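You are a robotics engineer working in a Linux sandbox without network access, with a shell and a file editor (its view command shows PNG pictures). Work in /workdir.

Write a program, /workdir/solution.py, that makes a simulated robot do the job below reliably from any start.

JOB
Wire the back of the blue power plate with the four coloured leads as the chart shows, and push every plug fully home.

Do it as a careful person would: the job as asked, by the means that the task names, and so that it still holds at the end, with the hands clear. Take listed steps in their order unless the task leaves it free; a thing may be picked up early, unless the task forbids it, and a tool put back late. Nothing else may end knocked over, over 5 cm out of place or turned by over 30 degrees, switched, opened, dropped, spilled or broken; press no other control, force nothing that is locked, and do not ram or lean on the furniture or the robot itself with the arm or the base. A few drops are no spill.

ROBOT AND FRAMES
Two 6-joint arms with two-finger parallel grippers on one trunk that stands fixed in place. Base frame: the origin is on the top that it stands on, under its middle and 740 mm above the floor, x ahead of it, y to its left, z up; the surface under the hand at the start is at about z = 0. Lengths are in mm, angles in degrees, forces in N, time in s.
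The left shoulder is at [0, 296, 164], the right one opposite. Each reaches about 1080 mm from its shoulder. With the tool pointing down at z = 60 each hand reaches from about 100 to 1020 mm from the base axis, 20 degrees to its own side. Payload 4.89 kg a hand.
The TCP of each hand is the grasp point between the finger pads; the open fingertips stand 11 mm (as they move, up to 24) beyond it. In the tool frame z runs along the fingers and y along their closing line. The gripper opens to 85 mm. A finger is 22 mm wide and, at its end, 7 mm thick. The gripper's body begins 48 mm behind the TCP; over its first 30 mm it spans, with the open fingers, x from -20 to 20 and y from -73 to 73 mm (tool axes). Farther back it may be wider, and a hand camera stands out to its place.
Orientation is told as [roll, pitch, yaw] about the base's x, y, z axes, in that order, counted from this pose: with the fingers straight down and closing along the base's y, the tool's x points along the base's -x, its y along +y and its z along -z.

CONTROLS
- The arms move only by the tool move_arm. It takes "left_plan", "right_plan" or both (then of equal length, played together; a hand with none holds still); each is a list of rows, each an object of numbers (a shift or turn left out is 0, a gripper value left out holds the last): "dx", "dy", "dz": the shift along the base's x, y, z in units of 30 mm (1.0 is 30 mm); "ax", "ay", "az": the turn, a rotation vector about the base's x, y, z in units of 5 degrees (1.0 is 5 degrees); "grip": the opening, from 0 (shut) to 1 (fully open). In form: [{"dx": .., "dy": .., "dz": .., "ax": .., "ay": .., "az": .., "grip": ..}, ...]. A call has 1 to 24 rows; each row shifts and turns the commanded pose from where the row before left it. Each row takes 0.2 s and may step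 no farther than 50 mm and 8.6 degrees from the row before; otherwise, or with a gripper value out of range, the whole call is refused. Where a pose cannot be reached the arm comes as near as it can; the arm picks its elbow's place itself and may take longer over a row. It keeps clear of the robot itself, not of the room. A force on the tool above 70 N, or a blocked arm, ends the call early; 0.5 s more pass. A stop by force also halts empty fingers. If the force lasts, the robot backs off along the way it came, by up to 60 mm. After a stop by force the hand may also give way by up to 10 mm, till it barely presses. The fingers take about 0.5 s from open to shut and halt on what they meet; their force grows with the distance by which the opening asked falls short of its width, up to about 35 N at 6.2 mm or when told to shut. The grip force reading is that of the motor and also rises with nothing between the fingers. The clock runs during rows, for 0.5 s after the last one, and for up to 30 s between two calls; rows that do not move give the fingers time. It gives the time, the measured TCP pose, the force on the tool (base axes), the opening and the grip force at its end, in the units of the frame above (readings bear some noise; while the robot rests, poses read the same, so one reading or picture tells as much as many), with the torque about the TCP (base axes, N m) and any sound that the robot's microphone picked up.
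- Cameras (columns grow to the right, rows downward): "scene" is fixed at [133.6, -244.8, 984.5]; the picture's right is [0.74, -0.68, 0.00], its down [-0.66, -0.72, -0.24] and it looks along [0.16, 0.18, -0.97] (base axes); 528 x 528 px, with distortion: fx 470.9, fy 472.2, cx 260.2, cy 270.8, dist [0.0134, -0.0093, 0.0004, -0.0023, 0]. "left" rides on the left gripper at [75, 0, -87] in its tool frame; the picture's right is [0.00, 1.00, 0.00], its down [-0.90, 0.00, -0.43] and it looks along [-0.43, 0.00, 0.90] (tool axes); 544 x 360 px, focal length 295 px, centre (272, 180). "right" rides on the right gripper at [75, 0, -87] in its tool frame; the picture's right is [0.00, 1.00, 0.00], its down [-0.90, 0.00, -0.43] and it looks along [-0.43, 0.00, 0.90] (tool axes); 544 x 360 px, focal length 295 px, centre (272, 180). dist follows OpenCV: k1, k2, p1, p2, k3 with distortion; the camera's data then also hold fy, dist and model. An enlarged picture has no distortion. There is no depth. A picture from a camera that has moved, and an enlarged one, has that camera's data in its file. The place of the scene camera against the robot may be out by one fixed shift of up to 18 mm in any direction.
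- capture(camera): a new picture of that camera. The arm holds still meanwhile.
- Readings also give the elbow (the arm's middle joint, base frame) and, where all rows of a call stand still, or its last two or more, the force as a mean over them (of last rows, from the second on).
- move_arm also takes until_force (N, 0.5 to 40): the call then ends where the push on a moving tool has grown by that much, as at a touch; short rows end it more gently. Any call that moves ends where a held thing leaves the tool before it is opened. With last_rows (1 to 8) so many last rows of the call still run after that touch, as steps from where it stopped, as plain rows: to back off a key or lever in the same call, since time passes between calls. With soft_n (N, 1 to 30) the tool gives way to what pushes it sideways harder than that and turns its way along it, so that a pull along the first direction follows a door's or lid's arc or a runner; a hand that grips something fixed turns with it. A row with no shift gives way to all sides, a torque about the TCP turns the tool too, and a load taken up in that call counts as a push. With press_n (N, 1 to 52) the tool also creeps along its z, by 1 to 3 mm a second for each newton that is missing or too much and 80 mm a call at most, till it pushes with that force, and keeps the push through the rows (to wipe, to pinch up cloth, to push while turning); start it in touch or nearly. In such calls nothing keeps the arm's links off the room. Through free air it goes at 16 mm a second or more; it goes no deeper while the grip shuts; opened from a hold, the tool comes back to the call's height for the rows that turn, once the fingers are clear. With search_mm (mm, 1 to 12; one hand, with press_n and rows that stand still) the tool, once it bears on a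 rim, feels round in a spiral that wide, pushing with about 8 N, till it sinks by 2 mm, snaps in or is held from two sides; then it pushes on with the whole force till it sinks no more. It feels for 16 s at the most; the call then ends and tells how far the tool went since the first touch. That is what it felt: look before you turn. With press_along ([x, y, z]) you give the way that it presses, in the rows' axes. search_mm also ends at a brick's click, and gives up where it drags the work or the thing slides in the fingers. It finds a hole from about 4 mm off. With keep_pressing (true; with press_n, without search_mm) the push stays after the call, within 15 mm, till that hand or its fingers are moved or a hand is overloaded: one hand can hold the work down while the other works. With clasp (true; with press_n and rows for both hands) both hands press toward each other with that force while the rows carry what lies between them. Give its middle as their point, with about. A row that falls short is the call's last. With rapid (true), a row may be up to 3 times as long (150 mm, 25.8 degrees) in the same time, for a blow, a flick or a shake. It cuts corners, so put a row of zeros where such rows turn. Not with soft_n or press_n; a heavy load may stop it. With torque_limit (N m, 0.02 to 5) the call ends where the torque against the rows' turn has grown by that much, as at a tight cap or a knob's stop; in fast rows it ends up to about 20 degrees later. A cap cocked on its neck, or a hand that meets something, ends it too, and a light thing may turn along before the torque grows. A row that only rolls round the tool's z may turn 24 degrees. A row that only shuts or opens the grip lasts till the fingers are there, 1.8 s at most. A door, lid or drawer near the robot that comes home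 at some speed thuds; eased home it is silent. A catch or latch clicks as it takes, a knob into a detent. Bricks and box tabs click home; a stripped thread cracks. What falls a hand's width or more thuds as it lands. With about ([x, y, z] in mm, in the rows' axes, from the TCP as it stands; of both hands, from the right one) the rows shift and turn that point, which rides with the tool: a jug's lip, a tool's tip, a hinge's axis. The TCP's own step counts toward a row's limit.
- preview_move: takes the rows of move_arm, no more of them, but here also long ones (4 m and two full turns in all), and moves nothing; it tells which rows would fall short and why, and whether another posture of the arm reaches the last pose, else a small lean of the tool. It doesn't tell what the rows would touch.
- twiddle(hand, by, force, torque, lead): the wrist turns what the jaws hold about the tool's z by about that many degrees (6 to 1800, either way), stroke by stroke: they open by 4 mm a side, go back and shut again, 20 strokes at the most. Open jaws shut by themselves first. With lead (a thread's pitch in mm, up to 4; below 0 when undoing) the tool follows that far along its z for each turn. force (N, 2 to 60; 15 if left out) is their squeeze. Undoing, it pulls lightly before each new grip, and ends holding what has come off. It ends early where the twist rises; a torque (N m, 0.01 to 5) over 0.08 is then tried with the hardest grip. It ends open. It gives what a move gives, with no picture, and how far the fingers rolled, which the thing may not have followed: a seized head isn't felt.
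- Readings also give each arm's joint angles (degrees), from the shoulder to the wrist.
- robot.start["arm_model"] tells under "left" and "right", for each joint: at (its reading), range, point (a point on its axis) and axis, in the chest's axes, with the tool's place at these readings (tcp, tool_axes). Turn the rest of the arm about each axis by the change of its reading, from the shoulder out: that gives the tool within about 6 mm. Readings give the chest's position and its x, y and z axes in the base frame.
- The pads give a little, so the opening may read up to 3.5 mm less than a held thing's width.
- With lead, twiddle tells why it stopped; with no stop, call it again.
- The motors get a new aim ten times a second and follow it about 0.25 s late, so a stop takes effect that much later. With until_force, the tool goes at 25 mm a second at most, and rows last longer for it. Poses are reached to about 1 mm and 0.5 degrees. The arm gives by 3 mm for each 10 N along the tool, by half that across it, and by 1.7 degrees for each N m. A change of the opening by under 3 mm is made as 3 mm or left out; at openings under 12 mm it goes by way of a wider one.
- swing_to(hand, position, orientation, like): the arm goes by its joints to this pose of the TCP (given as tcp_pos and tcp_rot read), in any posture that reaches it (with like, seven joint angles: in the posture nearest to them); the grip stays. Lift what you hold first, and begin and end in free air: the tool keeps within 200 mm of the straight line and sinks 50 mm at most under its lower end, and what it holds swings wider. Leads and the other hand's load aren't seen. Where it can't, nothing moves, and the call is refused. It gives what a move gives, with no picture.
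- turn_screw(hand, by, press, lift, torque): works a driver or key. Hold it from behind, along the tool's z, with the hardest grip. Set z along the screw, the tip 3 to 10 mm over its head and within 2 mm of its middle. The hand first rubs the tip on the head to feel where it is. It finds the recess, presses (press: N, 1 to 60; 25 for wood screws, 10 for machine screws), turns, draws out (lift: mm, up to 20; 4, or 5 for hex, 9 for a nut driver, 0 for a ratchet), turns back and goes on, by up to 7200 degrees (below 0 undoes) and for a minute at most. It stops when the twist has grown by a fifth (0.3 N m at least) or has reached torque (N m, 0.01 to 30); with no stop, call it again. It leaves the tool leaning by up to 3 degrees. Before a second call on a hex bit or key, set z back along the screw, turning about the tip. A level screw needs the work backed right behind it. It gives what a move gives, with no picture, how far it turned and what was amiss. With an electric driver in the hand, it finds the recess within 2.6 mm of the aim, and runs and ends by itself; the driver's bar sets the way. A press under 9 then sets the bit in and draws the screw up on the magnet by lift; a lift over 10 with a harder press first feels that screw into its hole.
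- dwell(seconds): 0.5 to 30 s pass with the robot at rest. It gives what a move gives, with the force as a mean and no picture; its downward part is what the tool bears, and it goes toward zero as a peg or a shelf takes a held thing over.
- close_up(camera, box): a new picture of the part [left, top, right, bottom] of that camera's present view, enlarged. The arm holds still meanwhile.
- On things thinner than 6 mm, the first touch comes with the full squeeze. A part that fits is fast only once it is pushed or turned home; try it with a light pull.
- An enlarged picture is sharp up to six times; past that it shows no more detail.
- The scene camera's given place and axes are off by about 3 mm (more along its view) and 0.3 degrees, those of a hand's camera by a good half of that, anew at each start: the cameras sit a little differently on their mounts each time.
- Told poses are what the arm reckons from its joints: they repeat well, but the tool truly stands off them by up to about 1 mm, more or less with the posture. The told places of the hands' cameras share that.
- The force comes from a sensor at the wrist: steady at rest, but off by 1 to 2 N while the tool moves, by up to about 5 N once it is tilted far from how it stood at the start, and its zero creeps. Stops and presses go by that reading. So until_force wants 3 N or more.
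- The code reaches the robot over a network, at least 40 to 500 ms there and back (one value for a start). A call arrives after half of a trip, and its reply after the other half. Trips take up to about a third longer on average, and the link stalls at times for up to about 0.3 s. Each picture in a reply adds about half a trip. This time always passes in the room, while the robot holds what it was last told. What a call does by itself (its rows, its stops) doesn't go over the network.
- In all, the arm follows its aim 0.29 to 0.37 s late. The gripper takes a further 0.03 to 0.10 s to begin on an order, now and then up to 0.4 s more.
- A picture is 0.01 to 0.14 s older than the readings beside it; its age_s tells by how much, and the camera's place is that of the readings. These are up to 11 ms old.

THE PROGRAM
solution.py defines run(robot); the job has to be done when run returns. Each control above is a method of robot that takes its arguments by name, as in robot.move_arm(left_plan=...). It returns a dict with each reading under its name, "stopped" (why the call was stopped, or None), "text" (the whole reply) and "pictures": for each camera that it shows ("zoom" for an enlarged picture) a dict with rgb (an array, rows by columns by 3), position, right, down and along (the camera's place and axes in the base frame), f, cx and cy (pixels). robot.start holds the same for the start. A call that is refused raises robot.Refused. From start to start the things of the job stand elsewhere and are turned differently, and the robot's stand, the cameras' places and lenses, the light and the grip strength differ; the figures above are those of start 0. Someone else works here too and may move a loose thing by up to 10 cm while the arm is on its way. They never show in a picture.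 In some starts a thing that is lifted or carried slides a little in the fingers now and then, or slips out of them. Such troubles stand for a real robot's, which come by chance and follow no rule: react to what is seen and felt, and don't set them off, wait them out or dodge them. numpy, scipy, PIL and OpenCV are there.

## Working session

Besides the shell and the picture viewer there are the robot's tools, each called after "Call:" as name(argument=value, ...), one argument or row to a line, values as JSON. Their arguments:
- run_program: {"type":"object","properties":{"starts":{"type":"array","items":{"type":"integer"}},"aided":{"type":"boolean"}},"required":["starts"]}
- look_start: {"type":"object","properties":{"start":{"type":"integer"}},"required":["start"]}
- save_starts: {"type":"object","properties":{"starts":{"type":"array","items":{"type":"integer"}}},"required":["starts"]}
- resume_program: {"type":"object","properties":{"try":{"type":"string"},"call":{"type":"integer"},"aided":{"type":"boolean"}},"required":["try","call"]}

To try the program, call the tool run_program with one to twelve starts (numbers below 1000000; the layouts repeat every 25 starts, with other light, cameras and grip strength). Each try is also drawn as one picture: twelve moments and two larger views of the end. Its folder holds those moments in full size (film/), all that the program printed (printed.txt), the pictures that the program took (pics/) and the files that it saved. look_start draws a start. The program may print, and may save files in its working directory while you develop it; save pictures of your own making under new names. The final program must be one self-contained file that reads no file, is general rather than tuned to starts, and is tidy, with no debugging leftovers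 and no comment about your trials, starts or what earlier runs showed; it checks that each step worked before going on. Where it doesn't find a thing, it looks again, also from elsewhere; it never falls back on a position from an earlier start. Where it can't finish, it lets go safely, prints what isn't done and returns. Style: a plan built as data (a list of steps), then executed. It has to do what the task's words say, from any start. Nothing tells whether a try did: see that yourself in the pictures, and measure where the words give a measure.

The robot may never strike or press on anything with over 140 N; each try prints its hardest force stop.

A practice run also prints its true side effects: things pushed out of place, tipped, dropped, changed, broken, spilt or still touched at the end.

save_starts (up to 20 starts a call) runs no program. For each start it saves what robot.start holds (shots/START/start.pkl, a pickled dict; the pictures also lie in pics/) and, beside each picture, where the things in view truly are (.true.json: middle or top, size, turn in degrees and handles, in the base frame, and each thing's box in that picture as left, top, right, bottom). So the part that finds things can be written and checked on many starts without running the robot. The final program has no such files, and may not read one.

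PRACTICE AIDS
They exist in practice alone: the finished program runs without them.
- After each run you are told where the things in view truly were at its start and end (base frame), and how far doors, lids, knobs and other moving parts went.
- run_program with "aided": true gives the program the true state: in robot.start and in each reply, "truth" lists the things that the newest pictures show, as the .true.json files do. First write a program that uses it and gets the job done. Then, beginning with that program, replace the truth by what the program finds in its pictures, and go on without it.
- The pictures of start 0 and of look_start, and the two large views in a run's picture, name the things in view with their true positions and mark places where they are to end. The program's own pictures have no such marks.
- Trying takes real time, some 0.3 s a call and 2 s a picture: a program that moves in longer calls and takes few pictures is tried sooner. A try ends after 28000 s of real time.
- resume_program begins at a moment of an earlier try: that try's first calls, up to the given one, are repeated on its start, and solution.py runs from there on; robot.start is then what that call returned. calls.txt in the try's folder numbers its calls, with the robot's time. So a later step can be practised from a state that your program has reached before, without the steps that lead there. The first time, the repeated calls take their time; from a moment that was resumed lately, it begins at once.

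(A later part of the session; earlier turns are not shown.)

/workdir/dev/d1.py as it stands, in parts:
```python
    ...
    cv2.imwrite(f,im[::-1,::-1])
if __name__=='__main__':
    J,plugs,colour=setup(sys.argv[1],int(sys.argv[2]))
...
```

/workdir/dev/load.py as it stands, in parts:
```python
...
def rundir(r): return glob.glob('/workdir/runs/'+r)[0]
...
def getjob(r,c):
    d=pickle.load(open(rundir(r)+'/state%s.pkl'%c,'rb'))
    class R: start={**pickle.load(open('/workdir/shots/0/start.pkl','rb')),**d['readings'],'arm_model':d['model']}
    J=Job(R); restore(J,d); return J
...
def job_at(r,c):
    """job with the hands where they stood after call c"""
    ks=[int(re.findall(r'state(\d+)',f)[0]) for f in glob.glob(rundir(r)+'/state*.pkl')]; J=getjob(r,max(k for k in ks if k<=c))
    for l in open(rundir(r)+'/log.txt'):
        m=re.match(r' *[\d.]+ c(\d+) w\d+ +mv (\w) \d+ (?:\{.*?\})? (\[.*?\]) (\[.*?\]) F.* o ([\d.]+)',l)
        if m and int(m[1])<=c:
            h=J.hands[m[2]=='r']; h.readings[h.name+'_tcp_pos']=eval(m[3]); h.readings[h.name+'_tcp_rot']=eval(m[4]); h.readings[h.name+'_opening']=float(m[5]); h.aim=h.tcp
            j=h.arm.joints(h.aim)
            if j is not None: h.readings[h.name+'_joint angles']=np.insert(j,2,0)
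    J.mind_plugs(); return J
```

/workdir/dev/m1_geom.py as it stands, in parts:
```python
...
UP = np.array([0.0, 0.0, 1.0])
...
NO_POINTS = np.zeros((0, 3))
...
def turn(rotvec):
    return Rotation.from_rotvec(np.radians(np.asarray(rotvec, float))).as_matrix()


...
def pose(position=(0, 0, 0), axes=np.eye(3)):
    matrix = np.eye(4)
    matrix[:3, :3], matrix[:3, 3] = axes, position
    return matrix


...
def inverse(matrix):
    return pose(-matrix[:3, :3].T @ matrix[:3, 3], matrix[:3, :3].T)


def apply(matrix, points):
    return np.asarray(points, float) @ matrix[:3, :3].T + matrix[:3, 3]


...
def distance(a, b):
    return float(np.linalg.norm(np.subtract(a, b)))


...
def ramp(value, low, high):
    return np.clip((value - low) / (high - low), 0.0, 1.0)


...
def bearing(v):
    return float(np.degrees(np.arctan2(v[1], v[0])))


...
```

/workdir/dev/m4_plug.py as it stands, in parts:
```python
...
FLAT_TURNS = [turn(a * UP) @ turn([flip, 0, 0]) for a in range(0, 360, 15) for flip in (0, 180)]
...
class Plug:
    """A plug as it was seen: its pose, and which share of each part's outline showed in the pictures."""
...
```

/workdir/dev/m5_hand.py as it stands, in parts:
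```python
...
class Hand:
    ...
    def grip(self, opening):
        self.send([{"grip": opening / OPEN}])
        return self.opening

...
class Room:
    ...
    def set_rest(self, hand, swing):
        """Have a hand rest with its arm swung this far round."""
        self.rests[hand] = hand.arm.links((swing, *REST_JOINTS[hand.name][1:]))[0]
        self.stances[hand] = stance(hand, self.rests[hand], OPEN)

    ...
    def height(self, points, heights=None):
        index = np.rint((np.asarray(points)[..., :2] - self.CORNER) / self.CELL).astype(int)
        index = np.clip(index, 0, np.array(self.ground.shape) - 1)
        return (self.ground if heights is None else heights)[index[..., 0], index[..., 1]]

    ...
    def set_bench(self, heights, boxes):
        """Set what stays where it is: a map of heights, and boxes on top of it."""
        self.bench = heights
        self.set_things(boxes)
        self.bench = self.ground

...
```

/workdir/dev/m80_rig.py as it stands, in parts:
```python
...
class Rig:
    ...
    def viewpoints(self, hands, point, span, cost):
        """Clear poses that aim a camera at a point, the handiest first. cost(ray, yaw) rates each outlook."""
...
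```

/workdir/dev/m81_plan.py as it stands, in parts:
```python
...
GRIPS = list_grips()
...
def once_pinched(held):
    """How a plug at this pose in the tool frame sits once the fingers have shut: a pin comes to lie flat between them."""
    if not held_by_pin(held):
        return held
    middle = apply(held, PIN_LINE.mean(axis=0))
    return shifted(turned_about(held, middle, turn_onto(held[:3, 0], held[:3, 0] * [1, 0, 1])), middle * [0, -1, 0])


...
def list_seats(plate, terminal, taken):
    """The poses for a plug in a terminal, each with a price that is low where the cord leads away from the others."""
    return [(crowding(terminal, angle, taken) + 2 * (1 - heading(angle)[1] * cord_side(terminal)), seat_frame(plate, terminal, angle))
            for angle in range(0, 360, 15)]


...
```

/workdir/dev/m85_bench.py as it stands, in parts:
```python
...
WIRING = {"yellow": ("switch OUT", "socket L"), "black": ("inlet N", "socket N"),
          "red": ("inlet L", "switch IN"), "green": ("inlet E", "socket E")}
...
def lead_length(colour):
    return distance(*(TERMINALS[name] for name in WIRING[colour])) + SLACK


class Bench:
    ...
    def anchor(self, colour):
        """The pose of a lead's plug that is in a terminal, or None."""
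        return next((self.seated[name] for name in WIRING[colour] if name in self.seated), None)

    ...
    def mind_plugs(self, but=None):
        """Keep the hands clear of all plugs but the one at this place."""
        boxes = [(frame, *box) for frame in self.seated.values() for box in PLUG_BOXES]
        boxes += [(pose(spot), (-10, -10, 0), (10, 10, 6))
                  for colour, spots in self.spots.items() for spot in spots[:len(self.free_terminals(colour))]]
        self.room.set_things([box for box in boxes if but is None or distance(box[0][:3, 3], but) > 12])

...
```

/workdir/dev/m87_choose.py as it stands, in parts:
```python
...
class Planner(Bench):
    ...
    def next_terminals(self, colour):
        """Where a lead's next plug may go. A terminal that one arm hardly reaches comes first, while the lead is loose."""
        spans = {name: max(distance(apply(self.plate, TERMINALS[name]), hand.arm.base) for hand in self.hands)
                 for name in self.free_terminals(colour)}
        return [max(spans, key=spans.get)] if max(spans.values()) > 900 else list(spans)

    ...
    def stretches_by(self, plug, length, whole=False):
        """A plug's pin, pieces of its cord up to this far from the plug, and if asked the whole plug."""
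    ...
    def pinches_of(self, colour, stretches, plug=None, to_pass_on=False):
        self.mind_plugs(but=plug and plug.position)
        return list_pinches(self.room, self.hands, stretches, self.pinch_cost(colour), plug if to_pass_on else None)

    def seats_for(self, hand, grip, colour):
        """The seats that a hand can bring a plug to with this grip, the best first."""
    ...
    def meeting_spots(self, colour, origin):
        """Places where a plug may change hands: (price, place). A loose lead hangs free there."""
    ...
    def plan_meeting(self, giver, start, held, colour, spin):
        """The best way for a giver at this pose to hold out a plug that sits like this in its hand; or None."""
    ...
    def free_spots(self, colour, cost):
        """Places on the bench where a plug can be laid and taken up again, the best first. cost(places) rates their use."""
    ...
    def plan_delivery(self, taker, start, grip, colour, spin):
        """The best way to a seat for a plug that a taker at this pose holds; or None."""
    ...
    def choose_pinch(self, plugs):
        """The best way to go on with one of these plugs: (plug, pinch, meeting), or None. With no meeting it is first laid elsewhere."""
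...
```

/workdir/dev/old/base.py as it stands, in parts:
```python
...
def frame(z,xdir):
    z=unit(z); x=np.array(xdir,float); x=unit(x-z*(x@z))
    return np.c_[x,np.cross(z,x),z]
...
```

Call:
run_program(
  starts=[275,276,277,278,279,280,281,282,283,284,285,286],
)

```text
start 275: the program ran to its end; ended at 1791 s after 1069 calls; force stops 0; side effects: none; picture: runs/035_start275/film.png
truly, at the start (base frame, mm): red lead middle [398.0, 97.0, 21.0]; red plug middle [449.0, 59.0, 6.0], turned 16.0 degrees; red plug middle [392.0, 153.0, 6.0], turned 3.0 degrees; green lead middle [390.0, -192.0, 19.0]; green plug middle [269.0, -142.0, 6.0], turned 120.0 degrees; green plug middle [498.0, -106.0, 6.0], turned -138.0 degrees; yellow lead middle [283.0, -207.0, 5.0]; yellow plug middle [317.0, -323.0, 6.0], turned 31.0 degrees; yellow plug middle [219.0, -138.0, 6.0], turned 122.0 degrees; black lead middle [469.0, -302.0, 3.0]; black plug middle [484.0, -167.0, 6.0], turned 1.0 degrees; black plug middle [429.0, -432.0, 7.0], turned 162.0 degrees; wiring chart middle [651.0, -77.0, 133.0], turned -85.0 degrees; clamped power plate middle [371.0, -103.0, 25.0], turned -87.0 degrees; light bulb middle [444.0, 284.0, 41.0], turned -84.0 degrees
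truly, at the end (base frame, mm): red lead middle [389.0, -21.0, 60.0]; red plug middle [400.0, -13.0, 54.0], turned -72.0 degrees; red plug middle [390.0, -90.0, 54.0], turned -74.0 degrees; green lead middle [460.0, -101.0, 60.0]; green plug middle [395.0, -174.0, 54.0], turned -86.0 degrees; green plug middle [368.0, -15.0, 54.0], turned -101.0 degrees; yellow lead middle [320.0, -132.0, 38.0]; yellow plug middle [352.0, -92.0, 54.0], turned 78.0 degrees; yellow plug middle [358.0, -160.0, 54.0], turned 96.0 degrees; black lead middle [351.0, -121.0, 71.0]; black plug middle [334.0, -17.0, 54.0], turned 78.0 degrees; black plug middle [361.0, -193.0, 54.0], turned -163.0 degrees

start 276: the program ran to its end; ended at 1603 s after 894 calls; force stops 0; side effects: none; picture: runs/035_start276/film.png
truly, at the start (base frame, mm): red lead middle [448.0, 136.0, 3.0]; red plug middle [458.0, 278.0, 6.0], turned 88.0 degrees; red plug middle [493.0, 23.0, 6.0], turned -30.0 degrees; green lead middle [390.0, 128.0, 31.0]; green plug middle [426.0, 193.0, 7.0], turned 139.0 degrees; green plug middle [440.0, 57.0, 6.0], turned -99.0 degrees; yellow lead middle [415.0, -275.0, 16.0]; yellow plug middle [389.0, -323.0, 6.0], turned -89.0 degrees; yellow plug middle [510.0, -285.0, 6.0], turned -39.0 degrees; black lead middle [410.0, -155.0, 12.0]; black plug middle [384.0, -282.0, 6.0], turned -58.0 degrees; black plug middle [512.0, -25.0, 6.0], turned -166.0 degrees; wiring chart middle [631.0, 49.0, 133.0], turned -81.0 degrees; light bulb middle [404.0, 393.0, 41.0], turned -80.0 degrees; clamped power plate middle [349.0, 3.0, 25.0], turned -80.0 degrees
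truly, at the end (base frame, mm): red lead middle [416.0, 86.0, 32.0]; red plug middle [366.0, 18.0, 54.0], turned -97.0 degrees; red plug middle [367.0, 95.0, 54.0], turned -64.0 degrees; green lead middle [427.0, 26.0, 48.0]; green plug middle [380.0, -65.0, 54.0], turned -93.0 degrees; green plug middle [335.0, 90.0, 54.0], turned -50.0 degrees; yellow lead middle [290.0, -38.0, 33.0]; yellow plug middle [342.0, -55.0, 54.0], turned 74.0 degrees; yellow plug middle [329.0, 11.0, 54.0], turned 159.0 degrees; black lead middle [287.0, 25.0, 57.0]; black plug middle [302.0, 84.0, 54.0], turned 82.0 degrees; black plug middle [348.0, -86.0, 54.0], turned 59.0 degrees; light bulb middle [404.0, 393.0, 41.0], turned -80.0 degrees

start 277: the program ran to its end; ended at 1698 s after 945 calls; force stops 0; side effects: none; picture: runs/035_start277/film.png
truly, at the start (base frame, mm): red lead middle [255.0, 75.0, 5.0]; red plug middle [301.0, 105.0, 6.0], turned -23.0 degrees; red plug middle [311.0, 67.0, 6.0], turned 104.0 degrees; green lead middle [553.0, -141.0, 19.0]; green plug middle [503.0, -140.0, 6.0], turned -101.0 degrees; green plug middle [497.0, -250.0, 6.0], turned 27.0 degrees; yellow lead middle [335.0, -364.0, 18.0]; yellow plug middle [293.0, -331.0, 6.0], turned 19.0 degrees; yellow plug middle [297.0, -375.0, 6.0], turned -144.0 degrees; black lead middle [338.0, -366.0, 11.0]; black plug middle [227.0, -350.0, 6.0], turned -161.0 degrees; black plug middle [301.0, -462.0, 6.0], turned -135.0 degrees; wiring chart middle [667.0, -196.0, 133.0], turned -86.0 degrees; light bulb middle [463.0, 200.0, 41.0], turned -85.0 degrees; clamped power plate middle [374.0, -183.0, 25.0], turned -85.0 degrees; shade ring middle [367.0, 157.0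, 8.0], turned -85.0 degrees
truly, at the end (base frame, mm): red lead middle [453.0, -145.0, 47.0]; red plug middle [400.0, -93.0, 54.0], turned -98.0 degrees; red plug middle [393.0, -170.0, 54.0], turned -102.0 degrees; green lead middle [430.0, -153.0, 53.0]; green plug middle [368.0, -95.0, 54.0], turned -55.0 degrees; green plug middle [399.0, -254.0, 54.0], turned -100.0 degrees; yellow lead middle [328.0, -209.0, 44.0]; yellow plug middle [362.0, -241.0, 54.0], turned 127.0 degrees; yellow plug middle [355.0, -174.0, 54.0], turned 135.0 degrees; black lead middle [301.0, -199.0, 32.0]; black plug middle [365.0, -273.0, 54.0], turned 156.0 degrees; black plug middle [335.0, -98.0, 54.0], turned 82.0 degrees

start 278: the program ran to its end; ended at 1859 s after 1015 calls; force stops 0; side effects: none; picture: runs/035_start278/film.png
truly, at the start (base frame, mm): red lead middle [173.0, -4.0, 6.0]; red plug middle [168.0, -103.0, 6.0], turned -98.0 degrees; red plug middle [181.0, -26.0, 9.0], turned -179.0 degrees; green lead middle [497.0, 93.0, 14.0]; green plug middle [524.0, 106.0, 9.0], turned 50.0 degrees; green plug middle [435.0, 43.0, 6.0], turned -159.0 degrees; yellow lead middle [82.0, -235.0, 5.0]; yellow plug middle [86.0, -113.0, 6.0], turned 42.0 degrees; black lead middle [331.0, -399.0, 18.0]; black plug middle [297.0, -363.0, 6.0], turned -70.0 degrees; wiring chart middle [567.0, -154.0, 133.0], turned -100.0 degrees; light bulb middle [450.0, 248.0, 41.0], turned -98.0 degrees; shade ring middle [346.0, 227.0, 8.0], turned -98.0 degrees; cable bush middle [457.0, 338.0, 11.0], turned -98.0 degrees; lamp holder middle [367.0, 305.0, 24.0], turned -98.0 degrees; clamped power plate middle [268.0, -113.0, 25.0], turned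 -98.0 degrees
truly, at the end (base frame, mm): red lead middle [359.0, -57.0, 37.0]; red plug middle [288.0, -103.0, 54.0], turned -85.0 degrees; red plug middle [313.0, -30.0, 54.0], turned -82.0 degrees; green lead middle [307.0, -130.0, 62.0]; green plug middle [281.0, -26.0, 54.0], turned -128.0 degrees; green plug middle [276.0, -186.0, 54.0], turned -82.0 degrees; yellow lead middle [190.0, -135.0, 26.0]; yellow plug middle [243.0, -166.0, 54.0], turned 81.0 degrees; yellow plug middle [251.0, -98.0, 54.0], turned 91.0 degrees; black lead middle [201.0, -88.0, 37.0]; black plug middle [238.0, -197.0, 54.0], turned 42.0 degrees; black plug middle [249.0, -22.0, 54.0], turned 175.0 degrees; fuse board leaflet middle [666.0, 588.0, 133.0], turned -98.0 degrees

start 279: the program ran to its end; ended at 1873 s after 1086 calls; force stops 0; side effects: none; picture: runs/035_start279/film.png
truly, at the start (base frame, mm): red lead middle [483.0, 107.0, 3.0]; red plug middle [506.0, 237.0, 6.0], turned 173.0 degrees; red plug middle [496.0, 1.0, 6.0], turned -87.0 degrees; green lead middle [247.0, 125.0, 9.0]; green plug middle [194.0, 21.0, 6.0], turned -82.0 degrees; green plug middle [261.0, 65.0, 6.0], turned 41.0 degrees; yellow lead middle [308.0, -279.0, 14.0]; yellow plug middle [297.0, -230.0, 6.0], turned 31.0 degrees; yellow plug middle [342.0, -247.0, 6.0], turned -10.0 degrees; black lead middle [250.0, -251.0, 8.0]; black plug middle [279.0, -209.0, 8.0], turned 157.0 degrees; black plug middle [245.0, -139.0, 6.0], turned -111.0 degrees; wiring chart middle [658.0, -33.0, 133.0], turned -82.0 degrees; light bulb middle [450.0, 306.0, 41.0], turned -84.0 degrees; shade ring middle [354.0, 260.0, 8.0], turned -84.0 degrees; clamped power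 plate middle [390.0, -91.0, 25.0], turned -85.0 degrees
truly, at the end (base frame, mm): red lead middle [435.0, -55.0, 50.0]; red plug middle [415.0, -1.0, 54.0], turned -103.0 degrees; red plug middle [408.0, -79.0, 54.0], turned -126.0 degrees; green lead middle [470.0, -89.0, 29.0]; green plug middle [383.0, -5.0, 54.0], turned -130.0 degrees; green plug middle [415.0, -161.0, 54.0], turned -70.0 degrees; yellow lead middle [330.0, -139.0, 34.0]; yellow plug middle [378.0, -149.0, 54.0], turned 91.0 degrees; yellow plug middle [371.0, -82.0, 54.0], turned 154.0 degrees; black lead middle [313.0, -111.0, 55.0]; black plug middle [349.0, -7.0, 54.0], turned 98.0 degrees; black plug middle [381.0, -182.0, 54.0], turned 142.0 degrees

start 280: the program ran to its end; ended at 1843 s after 1018 calls; force stops 0; side effects: none; picture: runs/035_start280/film.png
truly, at the start (base frame, mm): red lead middle [236.0, 131.0, 14.0]; red plug middle [261.0, 201.0, 6.0], turned -125.0 degrees; red plug middle [265.0, 161.0, 6.0], turned -31.0 degrees; green lead middle [306.0, 138.0, 24.0]; green plug middle [355.0, 190.0, 7.0], turned 70.0 degrees; green plug middle [230.0, 174.0, 6.0], turned 70.0 degrees; yellow lead middle [269.0, -290.0, 7.0]; yellow plug middle [277.0, -240.0, 6.0], turned -139.0 degrees; yellow plug middle [276.0, -282.0, 6.0], turned 74.0 degrees; black lead middle [154.0, -183.0, 3.0]; black plug middle [178.0, -289.0, 7.0], turned -169.0 degrees; wiring chart middle [629.0, -46.0, 133.0], turned -82.0 degrees; light bulb middle [410.0, 303.0, 41.0], turned -82.0 degrees; clamped power plate middle [343.0, -85.0, 25.0], turned -82.0 degrees
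truly, at the end (base frame, mm): red lead middle [385.0, 0.0, 34.0]; red plug middle [360.0, -71.0, 54.0], turned -65.0 degrees; red plug middle [363.0, 7.0, 54.0], turned 6.0 degrees; green lead middle [395.0, -68.0, 57.0]; green plug middle [332.0, 1.0, 54.0], turned -112.0 degrees; green plug middle [372.0, -154.0, 54.0], turned -67.0 degrees; yellow lead middle [278.0, -107.0, 35.0]; yellow plug middle [323.0, -76.0, 54.0], turned 80.0 degrees; yellow plug middle [334.0, -143.0, 54.0], turned 86.0 degrees; black lead middle [292.0, -99.0, 65.0]; black plug middle [298.0, -3.0, 54.0], turned 113.0 degrees; black plug middle [338.0, -174.0, 54.0], turned 60.0 degrees; fuse board leaflet middle [527.0, 687.0, 133.0], turned -82.0 degrees

start 281: the program ran to its end; ended at 1499 s after 921 calls; force stops 0; side effects: none; picture: runs/035_start281/film.png
truly, at the start (base frame, mm): red lead middle [359.0, 190.0, 10.0]; red plug middle [290.0, 199.0, 6.0], turned 46.0 degrees; red plug middle [297.0, 156.0, 6.0], turned 5.0 degrees; green lead middle [416.0, -51.0, 35.0]; green plug middle [444.0, 54.0, 6.0], turned -75.0 degrees; green plug middle [488.0, -141.0, 7.0], turned -173.0 degrees; yellow lead middle [275.0, -335.0, 9.0]; yellow plug middle [351.0, -433.0, 7.0], turned -108.0 degrees; yellow plug middle [231.0, -224.0, 6.0], turned -132.0 degrees; black lead middle [387.0, -283.0, 24.0]; black plug middle [404.0, -346.0, 6.0], turned -115.0 degrees; black plug middle [353.0, -382.0, 6.0], turned -89.0 degrees; wiring chart middle [635.0, -84.0, 133.0], turned -89.0 degrees; clamped power plate middle [352.0, -97.0, 25.0], turned -88.0 degrees; light bulb middle [456.0, 283.0, 41.0], turned -88.0 degrees; shade ring middle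 [357.0, 243.0, 8.0], turned -88.0 degrees
truly, at the end (base frame, mm): red lead middle [437.0, -66.0, 40.0]; red plug middle [381.0, -9.0, 54.0], turned -132.0 degrees; red plug middle [370.0, -84.0, 54.0], turned -87.0 degrees; green lead middle [433.0, -87.0, 32.0]; green plug middle [349.0, -10.0, 54.0], turned -117.0 degrees; green plug middle [374.0, -169.0, 54.0], turned -117.0 degrees; yellow lead middle [300.0, -147.0, 44.0]; yellow plug middle [332.0, -86.0, 54.0], turned 91.0 degrees; yellow plug middle [337.0, -154.0, 54.0], turned 73.0 degrees; black lead middle [274.0, -114.0, 32.0]; black plug middle [315.0, -11.0, 54.0], turned 94.0 degrees; black plug middle [339.0, -185.0, 54.0], turned 47.0 degrees

start 282: the program ran to its end; ended at 1687 s after 909 calls; force stops 0; side effects: none; picture: runs/035_start282/film.png
truly, at the start (base frame, mm): red lead middle [452.0, 150.0, 7.0]; red plug middle [471.0, 78.0, 7.0], turned 31.0 degrees; red plug middle [502.0, 219.0, 7.0], turned -57.0 degrees; green lead middle [400.0, 106.0, 8.0]; green plug middle [351.0, 187.0, 6.0], turned 136.0 degrees; green plug middle [292.0, 84.0, 8.0], turned 163.0 degrees; yellow lead middle [513.0, -423.0, 5.0]; yellow plug middle [450.0, -383.0, 6.0], turned 29.0 degrees; yellow plug middle [511.0, -356.0, 6.0], turned -48.0 degrees; black lead middle [365.0, -206.0, 11.0]; black plug middle [494.0, -254.0, 6.0], turned -39.0 degrees; black plug middle [231.0, -140.0, 6.0], turned 165.0 degrees; wiring chart middle [631.0, -27.0, 133.0], turned -81.0 degrees; clamped power plate middle [345.0, -67.0, 25.0], turned -81.0 degrees
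truly, at the end (base frame, mm): red lead middle [357.0, -14.0, 58.0]; red plug middle [363.0, 25.0, 54.0], turned -66.0 degrees; red plug middle [362.0, -52.0, 54.0], turned -66.0 degrees; green lead middle [327.0, -75.0, 77.0]; green plug middle [331.0, 19.0, 54.0], turned -126.0 degrees; green plug middle [375.0, -136.0, 54.0], turned -97.0 degrees; yellow lead middle [274.0, -88.0, 38.0]; yellow plug middle [337.0, -125.0, 54.0], turned 67.0 degrees; yellow plug middle [324.0, -58.0, 54.0], turned 87.0 degrees; black lead middle [266.0, -76.0, 28.0]; black plug middle [298.0, 14.0, 54.0], turned 100.0 degrees; black plug middle [342.0, -156.0, 54.0], turned 53.0 degrees; fuse board leaflet middle [511.0, 709.0, 133.0], turned -81.0 degrees

start 283: the program ran to its end; ended at 1805 s after 1116 calls; force stops 0; side effects: none; picture: runs/035_start283/film.png
truly, at the start (base frame, mm): red lead middle [494.0, -11.0, 8.0]; red plug middle [484.0, -127.0, 7.0], turned 88.0 degrees; red plug middle [458.0, 3.0, 8.0], turned 26.0 degrees; green lead middle [250.0, -22.0, 20.0]; green plug middle [225.0, -21.0, 7.0], turned -179.0 degrees; green plug middle [170.0, -57.0, 6.0], turned -53.0 degrees; yellow lead middle [332.0, -274.0, 31.0]; yellow plug middle [410.0, -258.0, 7.0], turned -46.0 degrees; yellow plug middle [250.0, -274.0, 7.0], turned -166.0 degrees; black lead middle [350.0, -332.0, 8.0]; black plug middle [354.0, -362.0, 6.0], turned -69.0 degrees; black plug middle [288.0, -374.0, 6.0], turned -157.0 degrees; light bulb middle [493.0, 264.0, 41.0], turned -97.0 degrees; wiring chart middle [621.0, -115.0, 133.0], turned -98.0 degrees; shade ring middle [390.0, 240.0, 8.0], turned -97.0 degrees; lamp holder middle [409.0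, 319.0, 24.0], turned -97.0 degrees
truly, at the end (base frame, mm): red lead middle [348.0, -72.0, 71.0]; red plug middle [351.0, -86.0, 54.0], turned -113.0 degrees; red plug middle [374.0, -12.0, 54.0], turned -98.0 degrees; green lead middle [353.0, -55.0, 66.0]; green plug middle [340.0, -8.0, 54.0], turned 100.0 degrees; green plug middle [341.0, -169.0, 54.0], turned -82.0 degrees; yellow lead middle [276.0, -100.0, 57.0]; yellow plug middle [313.0, -81.0, 54.0], turned 76.0 degrees; yellow plug middle [307.0, -148.0, 54.0], turned 69.0 degrees; black lead middle [262.0, -105.0, 28.0]; black plug middle [304.0, -181.0, 54.0], turned 115.0 degrees; black plug middle [308.0, -4.0, 54.0], turned 87.0 degrees

start 284: the program ran to its end; ended at 1718 s after 978 calls; force stops 0; side effects: none; picture: runs/035_start284/film.png
truly, at the start (base frame, mm): red lead middle [381.0, 93.0, 22.0]; red plug middle [317.0, 35.0, 6.0], turned 5.0 degrees; red plug middle [449.0, 163.0, 6.0], turned 21.0 degrees; green lead middle [244.0, 104.0, 3.0]; green plug middle [250.0, 195.0, 6.0], turned 3.0 degrees; green plug middle [171.0, 28.0, 6.0], turned -32.0 degrees; yellow lead middle [298.0, -363.0, 29.0]; yellow plug middle [325.0, -383.0, 6.0], turned -68.0 degrees; yellow plug middle [215.0, -389.0, 6.0], turned 4.0 degrees; black lead middle [207.0, -96.0, 4.0]; black plug middle [192.0, -44.0, 6.0], turned 110.0 degrees; black plug middle [170.0, -68.0, 6.0], turned 24.0 degrees; wiring chart middle [610.0, -78.0, 133.0], turned -100.0 degrees; light bulb middle [490.0, 266.0, 41.0], turned -98.0 degrees; shade ring middle [386.0, 245.0, 8.0], turned -98.0 degrees; cable bush middle [497.0, 356.0, 11.0], turned -98.0 degrees
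truly, at the end (base frame, mm): red lead middle [409.0, -91.0, 58.0]; red plug middle [388.0, -101.0, 54.0], turned -33.0 degrees; red plug middle [423.0, -33.0, 54.0], turned -126.0 degrees; green lead middle [392.0, -79.0, 54.0]; green plug middle [390.0, -23.0, 54.0], turned 89.0 degrees; green plug middle [365.0, -182.0, 54.0], turned -89.0 degrees; yellow lead middle [288.0, -122.0, 64.0]; yellow plug middle [335.0, -157.0, 54.0], turned 70.0 degrees; yellow plug middle [352.0, -92.0, 54.0], turned 129.0 degrees; black lead middle [303.0, -75.0, 38.0]; black plug middle [360.0, -14.0, 54.0], turned 58.0 degrees; black plug middle [327.0, -187.0, 54.0], turned 35.0 degrees

start 285: the program ran to its end; ended at 3329 s after 1717 calls; force stops 1, the hardest at 77 N; side effects: none; picture: runs/035_start285/film.png
truly, at the start (base frame, mm): red lead middle [310.0, -242.0, 23.0]; red plug middle [267.0, -165.0, 6.0], turned 170.0 degrees; red plug middle [240.0, -292.0, 6.0], turned -147.0 degrees; green lead middle [299.0, -299.0, 5.0]; green plug middle [370.0, -175.0, 6.0], turned 96.0 degrees; green plug middle [174.0, -375.0, 6.0], turned -170.0 degrees; yellow lead middle [94.0, -735.0, 4.0]; yellow plug middle [83.0, -706.0, 7.0], turned -66.0 degrees; yellow plug middle [189.0, -736.0, 6.0], turned 42.0 degrees; black lead middle [358.0, -623.0, 9.0]; black plug middle [253.0, -741.0, 7.0], turned -114.0 degrees; black plug middle [394.0, -528.0, 6.0], turned 24.0 degrees; light bulb middle [451.0, -91.0, 41.0], turned -96.0 degrees; lamp holder middle [366.0, -37.0, 24.0], turned -96.0 degrees; voltmeter middle [375.0, 53.0, 17.0], turned -116.0 degrees; cable bush middle [455.0, -1.0, 11.0], turned -96.0 degrees
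truly, at the end (base frame, mm): red lead middle [364.0, -405.0, 30.0]; red plug middle [313.0, -442.0, 54.0], turned -98.0 degrees; red plug middle [334.0, -369.0, 54.0], turned 174.0 degrees; green lead middle [355.0, -431.0, 42.0]; green plug middle [303.0, -365.0, 54.0], turned -140.0 degrees; green plug middle [305.0, -526.0, 54.0], turned -127.0 degrees; yellow lead middle [298.0, -481.0, 60.0]; yellow plug middle [276.0, -439.0, 54.0], turned 137.0 degrees; yellow plug middle [271.0, -505.0, 54.0], turned 40.0 degrees; black lead middle [274.0, -445.0, 61.0]; black plug middle [267.0, -538.0, 54.0], turned 135.0 degrees; black plug middle [271.0, -362.0, 54.0], turned -171.0 degrees; fuse board leaflet middle [657.0, 255.0, 133.0], turned -96.0 degrees

start 286: the program ran to its end; ended at 1379 s after 861 calls; force stops 0; side effects: none; picture: runs/035_start286/film.png
truly, at the start (base frame, mm): red lead middle [332.0, 32.0, 6.0]; red plug middle [451.0, 43.0, 7.0], turned 57.0 degrees; red plug middle [250.0, -13.0, 6.0], turned 115.0 degrees; green lead middle [406.0, 156.0, 8.0]; green plug middle [340.0, 174.0, 6.0], turned 139.0 degrees; green plug middle [462.0, 85.0, 6.0], turned -137.0 degrees; yellow lead middle [141.0, -226.0, 5.0]; yellow plug middle [210.0, -220.0, 6.0], turned 27.0 degrees; yellow plug middle [207.0, -266.0, 6.0], turned 91.0 degrees; black lead middle [296.0, -213.0, 19.0]; black plug middle [197.0, -167.0, 6.0], turned 136.0 degrees; black plug middle [404.0, -202.0, 6.0], turned 34.0 degrees; wiring chart middle [615.0, -119.0, 133.0], turned -97.0 degrees; light bulb middle [506.0, 260.0, 41.0], turned -99.0 degrees; shade ring middle [402.0, 241.0, 8.0], turned -99.0 degrees; clamped power plate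 middle [327.0, -91.0, 25.0], turned -99.0 degrees
truly, at the end (base frame, mm): red lead middle [384.0, -58.0, 52.0]; red plug middle [374.0, -9.0, 54.0], turned -114.0 degrees; red plug middle [348.0, -82.0, 54.0], turned -118.0 degrees; green lead middle [384.0, -84.0, 35.0]; green plug middle [334.0, -165.0, 54.0], turned -84.0 degrees; green plug middle [342.0, -5.0, 54.0], turned -145.0 degrees; yellow lead middle [242.0, -104.0, 30.0]; yellow plug middle [310.0, -76.0, 54.0], turned 80.0 degrees; yellow plug middle [301.0, -143.0, 54.0], turned 67.0 degrees; black lead middle [253.0, -87.0, 45.0]; black plug middle [309.0, 2.0, 54.0], turned 63.0 degrees; black plug middle [296.0, -175.0, 54.0], turned 125.0 degrees; cable bush middle [516.0, 349.0, 11.0], turned -99.0 degrees; voltmeter middle [439.0, 408.0, 17.0], turned -119.0 degrees
```

```bash
cd /workdir/runs; for d in 035_start*; do echo "$d printed: $(cat $d/printed.txt | head -3 | cut -c1-200)"; done; ls 035_start285; sed -n '300,304p' 035_start285/calls.txt | cut -c1-260; grep -n "70 N" 035_start285/calls.txt | cut -c1-300
```

```text
035_start275 printed: 
035_start276 printed: 
035_start277 printed: 
035_start278 printed: 
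035_start279 printed: 
035_start280 printed: 
035_start281 printed: 
035_start282 printed: 
035_start283 printed: 
035_start284 printed: 
035_start285 printed: 
035_start286 printed: 
calls.txt
film
film.png
pics
printed.txt
solution.py
300 524.6 s move_arm
301 526.9 s move_arm
302 527.5 s preview_move
303 529.9 s move_arm
304 530.0 s capture
```

View /workdir/runs/035_start285/film.png

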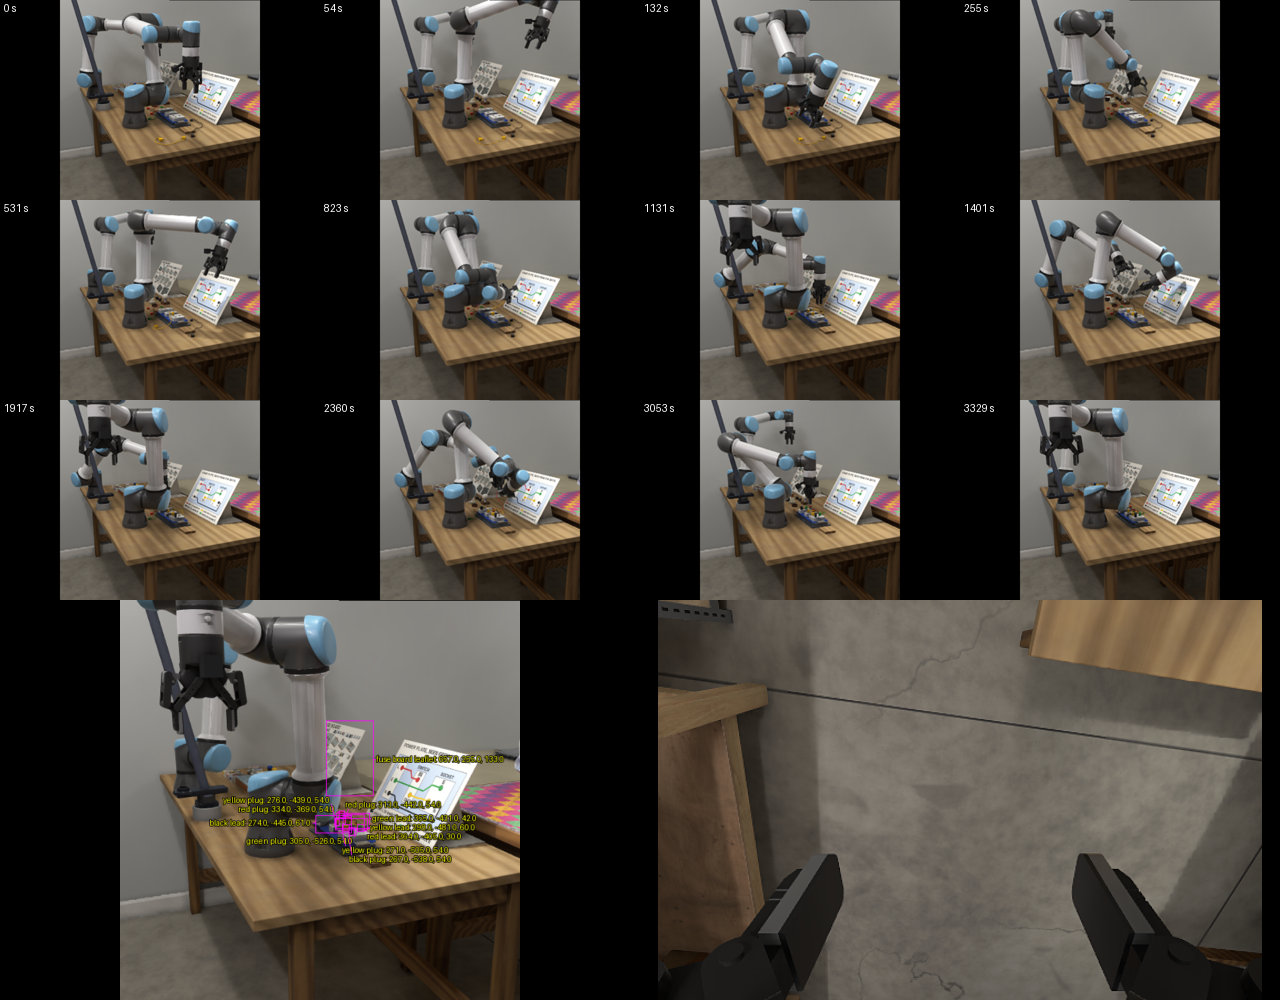

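```bash
cd /workdir/dev && sed -n 1,41p load.py | cut -c1-220; cat > q.py <<'E'
import glob,re
seen={}
for d in sorted(glob.glob('/workdir/runs/03*_start*/log.txt')+glob.glob('/workdir/runs/02*_start*/log.txt')):
    s=int(re.search(r'start(\d+)',d)[1])%25
    for l in open(d):
        if 'hand left plate' in l:
            n=re.findall(r'-?\d+\.?\d*',l.split('plate')[1]); seen[s]=(round(float(n[0])),round(float(n[1])),round(float(n[3]))); break
print(sorted(seen.items(),key=lambda kv:kv[1][1]))
E
python3 q.py
```

```text
import glob,pickle,time,sys,json
for _f in sorted(glob.glob('/workdir/dev/m[0-9]*_*.py')): exec(compile(open(_f).read(),_f,'exec'))
from tools import sheet,pic
np.set_printoptions(precision=2,suppress=True,linewidth=200)
def note(*a): print(*[round(float(x), 2) if isinstance(x, (float, np.floating)) else x for x in a])
def trace_move(*a): pass
def trace_view(*a): pass
def trace_plug(*a): pass
def dump(*a): pass
def trace_under(*a): pass
def rundir(r): return glob.glob('/workdir/runs/'+r)[0]
def getview(r,k):
    d=pickle.load(open(rundir(r)+'/v%03d.pkl'%k,'rb'))
    v=View(cv2.imdecode(d['png'],1),d['camera'],d['focal'],d['centre'],d['cast'],cv2.imdecode(d['hidden'],0)); v.d=d; v.id=k
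    return v
def shown(v):
    im=v.rgb.copy(); im[v.hidden>0]=im[v.hidden>0]*0.7+np.array([0,0,70]); return im
def tcp_of(st,h): return pose(st[h+'_tcp_pos'],Rotation.from_euler('xyz',st[h+'_tcp_rot'],degrees=True).as_matrix()@TOOL_DOWN)
def oldview(f,cast=None):
    p,o=pic(f); st=o['st']; h=min(HANDS,key=lambda h:distance(st[h+'_tcp_pos'],p['position']))
    if cast is None: cast=np.median(chroma_of(p['rgb'][:220]).reshape(-1,2),0)-WOOD_CHROMA
    v=View(p['rgb'],camera_of(p),p['f'],(p['cx']-.5,p['cy']-.5),cast)
    for (low, high), side in itertools.product(finger_boxes(st[h+'_opening']), (-1, 1)):
        v.paint(v.hidden, apply(tcp_of(st,h), box_corners(low - 0.7, high + 0.7) * [1, side, 1]))
    v.hand=h; v.o=o
    return v
def draw(view,plug,near=None,size=200,r=24):
    P=Patch(view,plug.colour if plug else 'red',plug.position if plug else near); im=P.view.rgb.copy()
    im[P.view.hidden>0]=im[P.view.hidden>0]*0.7+np.array([0,0,70])
    if plug:
        pts,n,names,off,cl=P.edges(plug.frame,0.4)
        for q,c in zip(P.view.project(pts),cl): cv2.circle(im,tuple(np.round(q).astype(int)),1,(0,255,255) if c>0.5 else (255,0,255),-1)
    k=int((36-r)*5); im=im[k:len(im)-k,k:len(im)-k]
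    return cv2.resize(im,(size,size),interpolation=cv2.INTER_AREA)
_t=open('/workdir/dev/dev_trace.py').read()
for _n,_e in (('def trace_choice','def _snapshot'),('def restore','def skip_step')): exec(_t[_t.index(_n):_t.index(_e)])
def getjob(r,c):
    d=pickle.load(open(rundir(r)+'/state%s.pkl'%c,'rb'))
    class R: start={**pickle.load(open('/workdir/shots/0/start.pkl','rb')),**d['readings'],'arm_model':d['model']}
    J=Job(R); restore(J,d); return J
import re
[(17, (338, -516, -90)), (10, (292, -451, -96)), (21, (340, -194, -95)), (2, (375, -183, -85)), (15, (357, -151, -88)), (24, (374, -146, -86)), (18, (323, -128, -94)), (23, (347, -119, -85)), (13, (316, -118, -100)), (3, (268, -113, -98)), (9, (367, -109, -106)), (14, (315, -103, -99)), (0, (372, -103, -87)), (12, (335, -100, -92)), (6, (351, -97, -88)), (8, (330, -95, -97)), (4, (390, -91, -85)), (11, (326, -91, -99)), (5, (343, -85, -82)), (22, (305, -68, -94)), (7, (345, -67, -81)), (16, (356, -60, -91)), (19, (329, -32, -82)), (20, (341, -2, -79)), (1, (350, 3, -80))]
```

```bash
cd /workdir/dev && ls ../runs/034_start267/state*.pkl | head -20 | tr '\n' ' '; cat > far.py <<'E'
from load import *
import load
load.note=lambda *a:None
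def make(x,y,a):
    c=min(k for k in (int(re.findall(r'state(\d+)',f)[0]) for f in glob.glob(rundir('034_start267')+'/state*.pkl')) if k>50)
    J=getjob('034_start267',c); T=pose([x,y,J.plate[2,3]],turn(a*UP))@inverse(pose(J.plate[:3,3],turn(bearing(J.plate[:,0])*UP)))
    bench=J.room.height(apply(inverse(T),J.room.cells),J.room.bench)
    J.plate=T@J.plate; J.chart=T@J.chart; J.fixtures=[(T@f,*b) for f,*b in J.fixtures]
    loc=apply(inverse(J.plate),J.room.cells); bench[(abs(loc[...,0])<150)&(abs(loc[...,1])<80)]=0
    J.room.set_bench(bench,J.fixtures); right=J.hands[1]
    J.room.set_rest(right, np.clip(bearing(J.plate[:3, 3] - right.arm.base) - 130, -150, -80))
    for h in J.hands: h.aim=J.room.rests[h]
    J.spots={c:[] for c in WIRING}; J.cords=dict.fromkeys(WIRING,NO_POINTS); J.seated={}
    return J
def test(x,y,a):
    J=make(x,y,a); rng=np.random.default_rng(0); out=[]
    out.append('view'+''.join(str(len(list(itertools.islice(J.rig.viewpoints([h],apply(J.plate,50*UP),260,lambda r,y:0),9)))) for h in J.hands))
    for colour in WIRING:
        for k in (0,1):
            J.mind_plugs(); ok=False; anchor=J.anchor(colour); centre=(J.plate if anchor is None else anchor)[:3,3]
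            spots=list(itertools.islice(J.free_spots(colour,lambda s:np.abs(np.linalg.norm(s-centre,axis=1)-150)/60),40))[::8]
            for n,spot in enumerate(spots):
                plug=Plug(colour,pose(spot,FLAT_TURNS[rng.integers(48)]),dict(body=1,boot=1,pin=1,colour=1)); J.spots[colour]=[spot]
                ch=J.choose_pinch([plug])
                if not ch or not ch[2]: continue
                _,p,m=ch; d=J.plan_delivery(p.hand.partner,m.frame@m.grip.tool,m.grip,colour,m.spin)
                if d: J.seated[d.terminal]=d.seat; out.append('%s:%s%d'%(d.terminal.replace('inlet ','i').replace('socket ','s').replace('switch ',''),d.hand.name[0],n)); ok=True; break
            J.spots[colour]=[]
            if not ok:
                t=J.next_terminals(colour)[0]; out.append('FAIL '+t); J.seated[t]=min(list_seats(J.plate,t,J.seated),key=lambda o:o[0])[1]
    print(x,y,a,*out,flush=True)
if __name__=='__main__':
    for s in sys.argv[1:]: test(*map(int,s.split(',')))
E
(timeout 560 python3 far.py 340,-580,-90 390,-560,-80 280,-540,-102 260,-400,-100 330,-320,-90 2>&1 | grep -v "^park\|^twist" > /tmp/a.txt) & (timeout 560 python3 far.py 340,-640,-90 250,-470,-88 270,-300,-80 350,80,-80 240,-100,-100 430,-150,-95 2>&1 | grep -v "^park\|^twist" > /tmp/b.txt); wait; cat /tmp/a.txt /tmp/b.txt | cut -c1-200
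```

```text
../runs/034_start267/state0.pkl ../runs/034_start267/state1067.pkl ../runs/034_start267/state107.pkl ../runs/034_start267/state1155.pkl ../runs/034_start267/state1160.pkl ../runs/034_start267/state1165.pkl ../runs/034_start267/state1271.pkl ../runs/034_start267/state1352.pkl ../runs/034_start267/state1422.pkl ../runs/034_start267/state1694.pkl ../runs/034_start267/state1699.pkl ../runs/034_start267/state1704.pkl ../runs/034_start267/state1713.pkl ../runs/034_start267/state1718.pkl ../runs/034_start267/state1723.pkl ../runs/034_start267/state1736.pkl ../runs/034_start267/state1741.pkl ../runs/034_start267/state1746.pkl ../runs/034_start267/state1751.pkl ../runs/034_start267/state1760.pkl 340 -580 -90 view99 sL:r0 OUT:r2 sN:r0 iN:r0 IN:r0 iL:r0 sE:r0 iE:r0
390 -560 -80 view99 sL:r0 OUT:l0 sN:r0 iN:r0 IN:r0 iL:r0 sE:r0 iE:r0
280 -540 -102 view99 sL:r1 FAIL switch OUT sN:r0 iN:l0 IN:r1 iL:l0 sE:r1 iE:r2
260 -400 -100 view99 OUT:r0 sL:r4 sN:r0 iN:l0 iL:r0 IN:r0 sE:r0 iE:r0
330 -320 -90 view99 OUT:r0 sL:r0 iN:r0 sN:r0 IN:r0 iL:l0 sE:r0 iE:r0
340 -640 -90 view99 sL:r0 FAIL switch OUT sN:r0 iN:r0 IN:r0 FAIL inlet L sE:r0 FAIL inlet E
250 -470 -88 view99 sL:r0 OUT:r1 sN:r0 iN:l0 IN:r0 iL:l0 sE:r0 iE:l0
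270 -300 -80 view99 OUT:l0 sL:r0 iN:r0 sN:r0 iL:l0 IN:r0 sE:r0 iE:r0
350 80 -80 view99 OUT:r0 sL:r0 sN:r0 iN:l0 iL:l0 IN:r0 sE:r0 iE:r0
240 -100 -100 view99 OUT:r0 sL:l0 iN:r0 sN:r0 iL:r0 IN:l0 sE:r0 iE:r0
430 -150 -95 view99 OUT:r0 sL:l0 iN:r0 sN:r0 IN:l0 iL:r0 sE:r0 iE:r0
```

```bash
cd /workdir/dev && cat > q.py <<'E'
from far import *
x,y,a=map(int,sys.argv[1].split(','))
J=make(x,y,a); rng=np.random.default_rng(1); colour='yellow'
J.seated['socket L']=min(list_seats(J.plate,'socket L',J.seated),key=lambda o:o[0])[1]; J.mind_plugs(); centre=J.seated['socket L'][:3,3]
print('seats',[(h.name,[len(J.seats_for(h,g,colour)) for g in GRIPS if g.price<0.2]) for h in J.hands])
print('meet',[apply(inverse(J.plate),s).round()[:2].tolist() for _,s in J.meeting_spots(colour,centre)])
def cost(spots):
    spans=np.linalg.norm(spots-centre,axis=1); return np.where(spans<163,abs(spans-163)/60+4*ramp(apply(inverse(J.plate), spots)[:, 1] * -1, 60, -60),np.inf)
spots=list(itertools.islice(J.free_spots(colour,cost),12))
for spot in spots:
    t=time.time(); plug=Plug(colour,pose(spot,FLAT_TURNS[rng.integers(48)]),dict(body=1,boot=1,pin=1,colour=1)); J.spots[colour]=[spot]
    ch=J.choose_pinch([plug]); d=None
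    if ch and ch[2]: _,p,m=ch; d=J.plan_delivery(p.hand.partner,m.frame@m.grip.tool,m.grip,colour,m.spin)
    print(apply(inverse(J.plate),spot).round()[:2],ch and (ch[1].hand.name,round(float(ch[1].price),1),ch[2] and round(float(ch[2].price),1)),bool(d),round(time.time()-t),flush=True)
E
(timeout 560 python3 q.py 280,-540,-102 2>&1 | grep -v "^park\|^twist" > /tmp/a.txt) & (timeout 560 python3 q.py 340,-640,-90 2>&1 | grep -v "^park\|^twist" > /tmp/b.txt); wait; cat /tmp/a.txt /tmp/b.txt | cut -c1-200
```

```text
seats [('left', [0, 0, 0, 0, 0, 0]), ('right', [13, 11, 0, 0, 11, 13])]
meet [[150.0, -55.0], [100.0, 0.0], [0.0, 55.0], [150.0, 55.0], [50.0, 110.0], [50.0, -55.0], [100.0, -110.0], [-50.0, -0.0], [0.0, -110.0]]
[180. -95.] ('right', 1.4, None) False 1
[180. -80.] ('right', 1.5, None) False 1
[200. -65.] ('right', 1.5, None) False 1
[180. -65.] ('right', 3.2, None) False 1
[120. 115.] ('right', 0.0, None) False 1
[100. 115.] ('right', 0.0, None) False 1
[100. 130.] ('right', 0.9, None) False 1
[ 80. 130.] ('right', 0.0, None) False 1
[ 60. 130.] ('right', 0.1, None) False 1
[160. -80.] ('right', 2.3, None) False 2
[ 80. 115.] ('right', 0.0, None) False 1
[ 40. 130.] ('right', 1.4, None) False 1
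seats [('left', [0, 0, 0, 0, 0, 0]), ('right', [23, 22, 23, 23, 22, 23])]
meet [[50.0, -110.0], [0.0, -55.0], [150.0, -110.0], [100.0, -55.0], [50.0, 0.0], [-50.0, 0.0], [150.0, 0.0], [0.0, 55.0], [100.0, 55.0], [50.0, 110.0]]
[  60. -170.] ('right', 1.2, None) False 1
[ 120. -155.] ('right', 0.5, None) False 1
[ 160. -125.] ('right', 0.0, None) False 1
[   0. -155.] ('right', 2.7, None) False 1
[ 140. -140.] ('right', 0.0, None) False 1
[ 100. -155.] ('right', 0.6, None) False 1
[ -20. -140.] ('right', 3.2, None) False 1
[  20. -155.] ('right', 1.6, None) False 1
[  80. -155.] ('right', 1.6, None) False 1
[ -40. -125.] ('right', 2.8, None) False 1
[  40. -155.] ('right', 1.3, None) False 1
[ 120. -140.] ('right', 0.6, None) False 1
```

```bash
cd /workdir/dev && cat > q2.py <<'E'
from far import *
x,y,a=map(int,sys.argv[1].split(',')); colour=sys.argv[2]; first=sys.argv[3]
J=make(x,y,a); rng=np.random.default_rng(1)
J.seated[first]=min(list_seats(J.plate,first,J.seated),key=lambda o:o[0])[1]; J.mind_plugs(); centre=J.seated[first][:3,3]
free=ndimage.distance_transform_edt(J.room.ground<3)*2
print(sys.argv[1:],'leash',lead_length(colour)-55)
for v in (130,110,90,-90,-110,-130):
    row=[]
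    for u in (-120,-90,-60,-30,0,30):
        spot=apply(J.plate,(u,v,6)); n=m=0
        if J.room.height(spot,free)<20 or distance(spot,centre)>lead_length(colour)-20: row.append('   .    '); continue
        for k in range(5):
            plug=Plug(colour,pose(spot,FLAT_TURNS[rng.integers(48)]),dict(body=1,boot=1,pin=1,colour=1)); J.spots[colour]=[spot]
            ps=[p for p in J.pinches_of(colour,J.stretches_by(plug,65),plug,True) if p.hand.name=='left']; m+=bool(ps)
            for p in ps:
                me=J.plan_meeting(p.hand,p.tcp,once_pinched(inverse(p.tcp)@plug.frame),colour,0)
                if me and p.price+me.price<35 and J.plan_delivery(p.hand.partner,me.frame@me.grip.tool,me.grip,colour,me.spin): n+=1; break
        row.append('%d/%d(%3d)'%(n,m,distance(spot,centre)))
    print('%5d'%v,*row,flush=True)
E
(timeout 570 python3 q2.py 280,-540,-102 yellow "socket L" 2>&1 | grep -v "^park\|^twist" > /tmp/a.txt) & (timeout 570 python3 q2.py 340,-600,-92 yellow "socket L" 2>&1 | grep -v "^park\|^twist" > /tmp/b.txt); wait; cat /tmp/a.txt /tmp/b.txt | cut -c1-200
```

```text
['280,-540,-102', 'yellow', 'socket L'] leash 163.0294054067798
  130    .        .     0/2(193) 1/1(177) 0/0(165) 0/0(157)
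  110    .        .     0/3(179) 0/0(161) 0/0(147) 0/0(139)
   90    .     0/4(188) 0/3(165) 0/1(146) 0/0(131) 0/0(121)
  -90    .     0/0(172) 0/0(147) 0/0(125) 0/0(106) 0/0( 94)
 -110    .     0/0(181) 0/0(158) 0/0(137) 0/0(121) 0/0(111)
 -130    .     0/0(192) 0/0(171) 0/0(152) 0/0(137) 0/0(128)
['340,-600,-92', 'yellow', 'socket L'] leash 163.0294054067798
  130    .        .     0/0(193) 0/0(177) 0/0(165) 0/0(157)
  110    .        .     0/0(179) 0/0(161) 0/0(147) 0/0(139)
   90    .     0/0(188) 0/0(165) 0/0(146) 0/0(131) 0/0(121)
  -90    .     0/0(172) 0/0(147) 0/0(125) 0/0(106) 0/0( 94)
 -110    .     0/0(181) 0/0(158) 0/0(137) 0/0(121) 0/0(110)
 -130    .     0/0(192) 0/0(171) 0/0(152) 0/0(137) 0/0(128)
```

```bash
cd /workdir/dev && sed -i "s/^print('seats'.*//; s/^print('meet'.*/print(sys.argv[1])/; s/cost),12))/cost),8))/" q.py && run2(){ (for p in $1; do timeout 270 python3 q.py $p 2>&1; done | grep -v "^park\|^twist" > /tmp/a.txt) & (for p in $2; do timeout 270 python3 q.py $p 2>&1; done | grep -v "^park\|^twist" > /tmp/b.txt); wait; cat /tmp/a.txt /tmp/b.txt | tr -d "' " | tr '\n' ' '; }; run2 "340,-555,-90 340,-580,-90" "390,-560,-80 300,-530,-95"
```

```text
340,-555,-90 [60.-170.](right,3.5,None)False1 [120.-155.](right,1.7,None)False1 [160.-125.](right,0.6,None)False1 [0.-155.](right,5.5,None)False1 [140.-140.](right,1.1,None)False1 [100.-155.](right,1.9,None)False1 [-20.-140.](right,7.9,None)False1 [20.-155.](right,4.5,None)False1 340,-580,-90 [60.-170.](right,3.0,None)False1 [120.-155.](right,1.3,None)False1 [160.-125.](right,0.2,None)False1 [0.-155.](right,4.4,None)False1 [140.-140.](right,0.8,None)False1 [100.-155.](right,1.5,None)False1 [-20.-140.](right,4.5,None)False1 [20.-155.](right,3.3,None)False1 390,-560,-80 [60.-170.](right,1.2,None)False1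 [120.-155.](right,0.5,None)False1 [160.-125.](right,0.0,None)False1 [0.-155.](right,3.1,None)False1 [140.-140.](right,0.1,None)False1 [100.-155.](right,1.0,None)False1 [-20.-140.](right,3.1,None)False1 [20.-155.](right,1.7,None)False1 300,-530,-95 [60.-170.](right,5.9,None)False1 [120.-155.](right,3.0,None)False1 [160.-125.](right,1.4,None)False1 [0.-155.](right,11.2,None)False1 [140.-140.](right,2.5,None)False1 [100.-155.](right,3.8,None)False2 [-20.-140.](right,9.2,None)False1 [20.-155.](right,8.9,None)False1 
```

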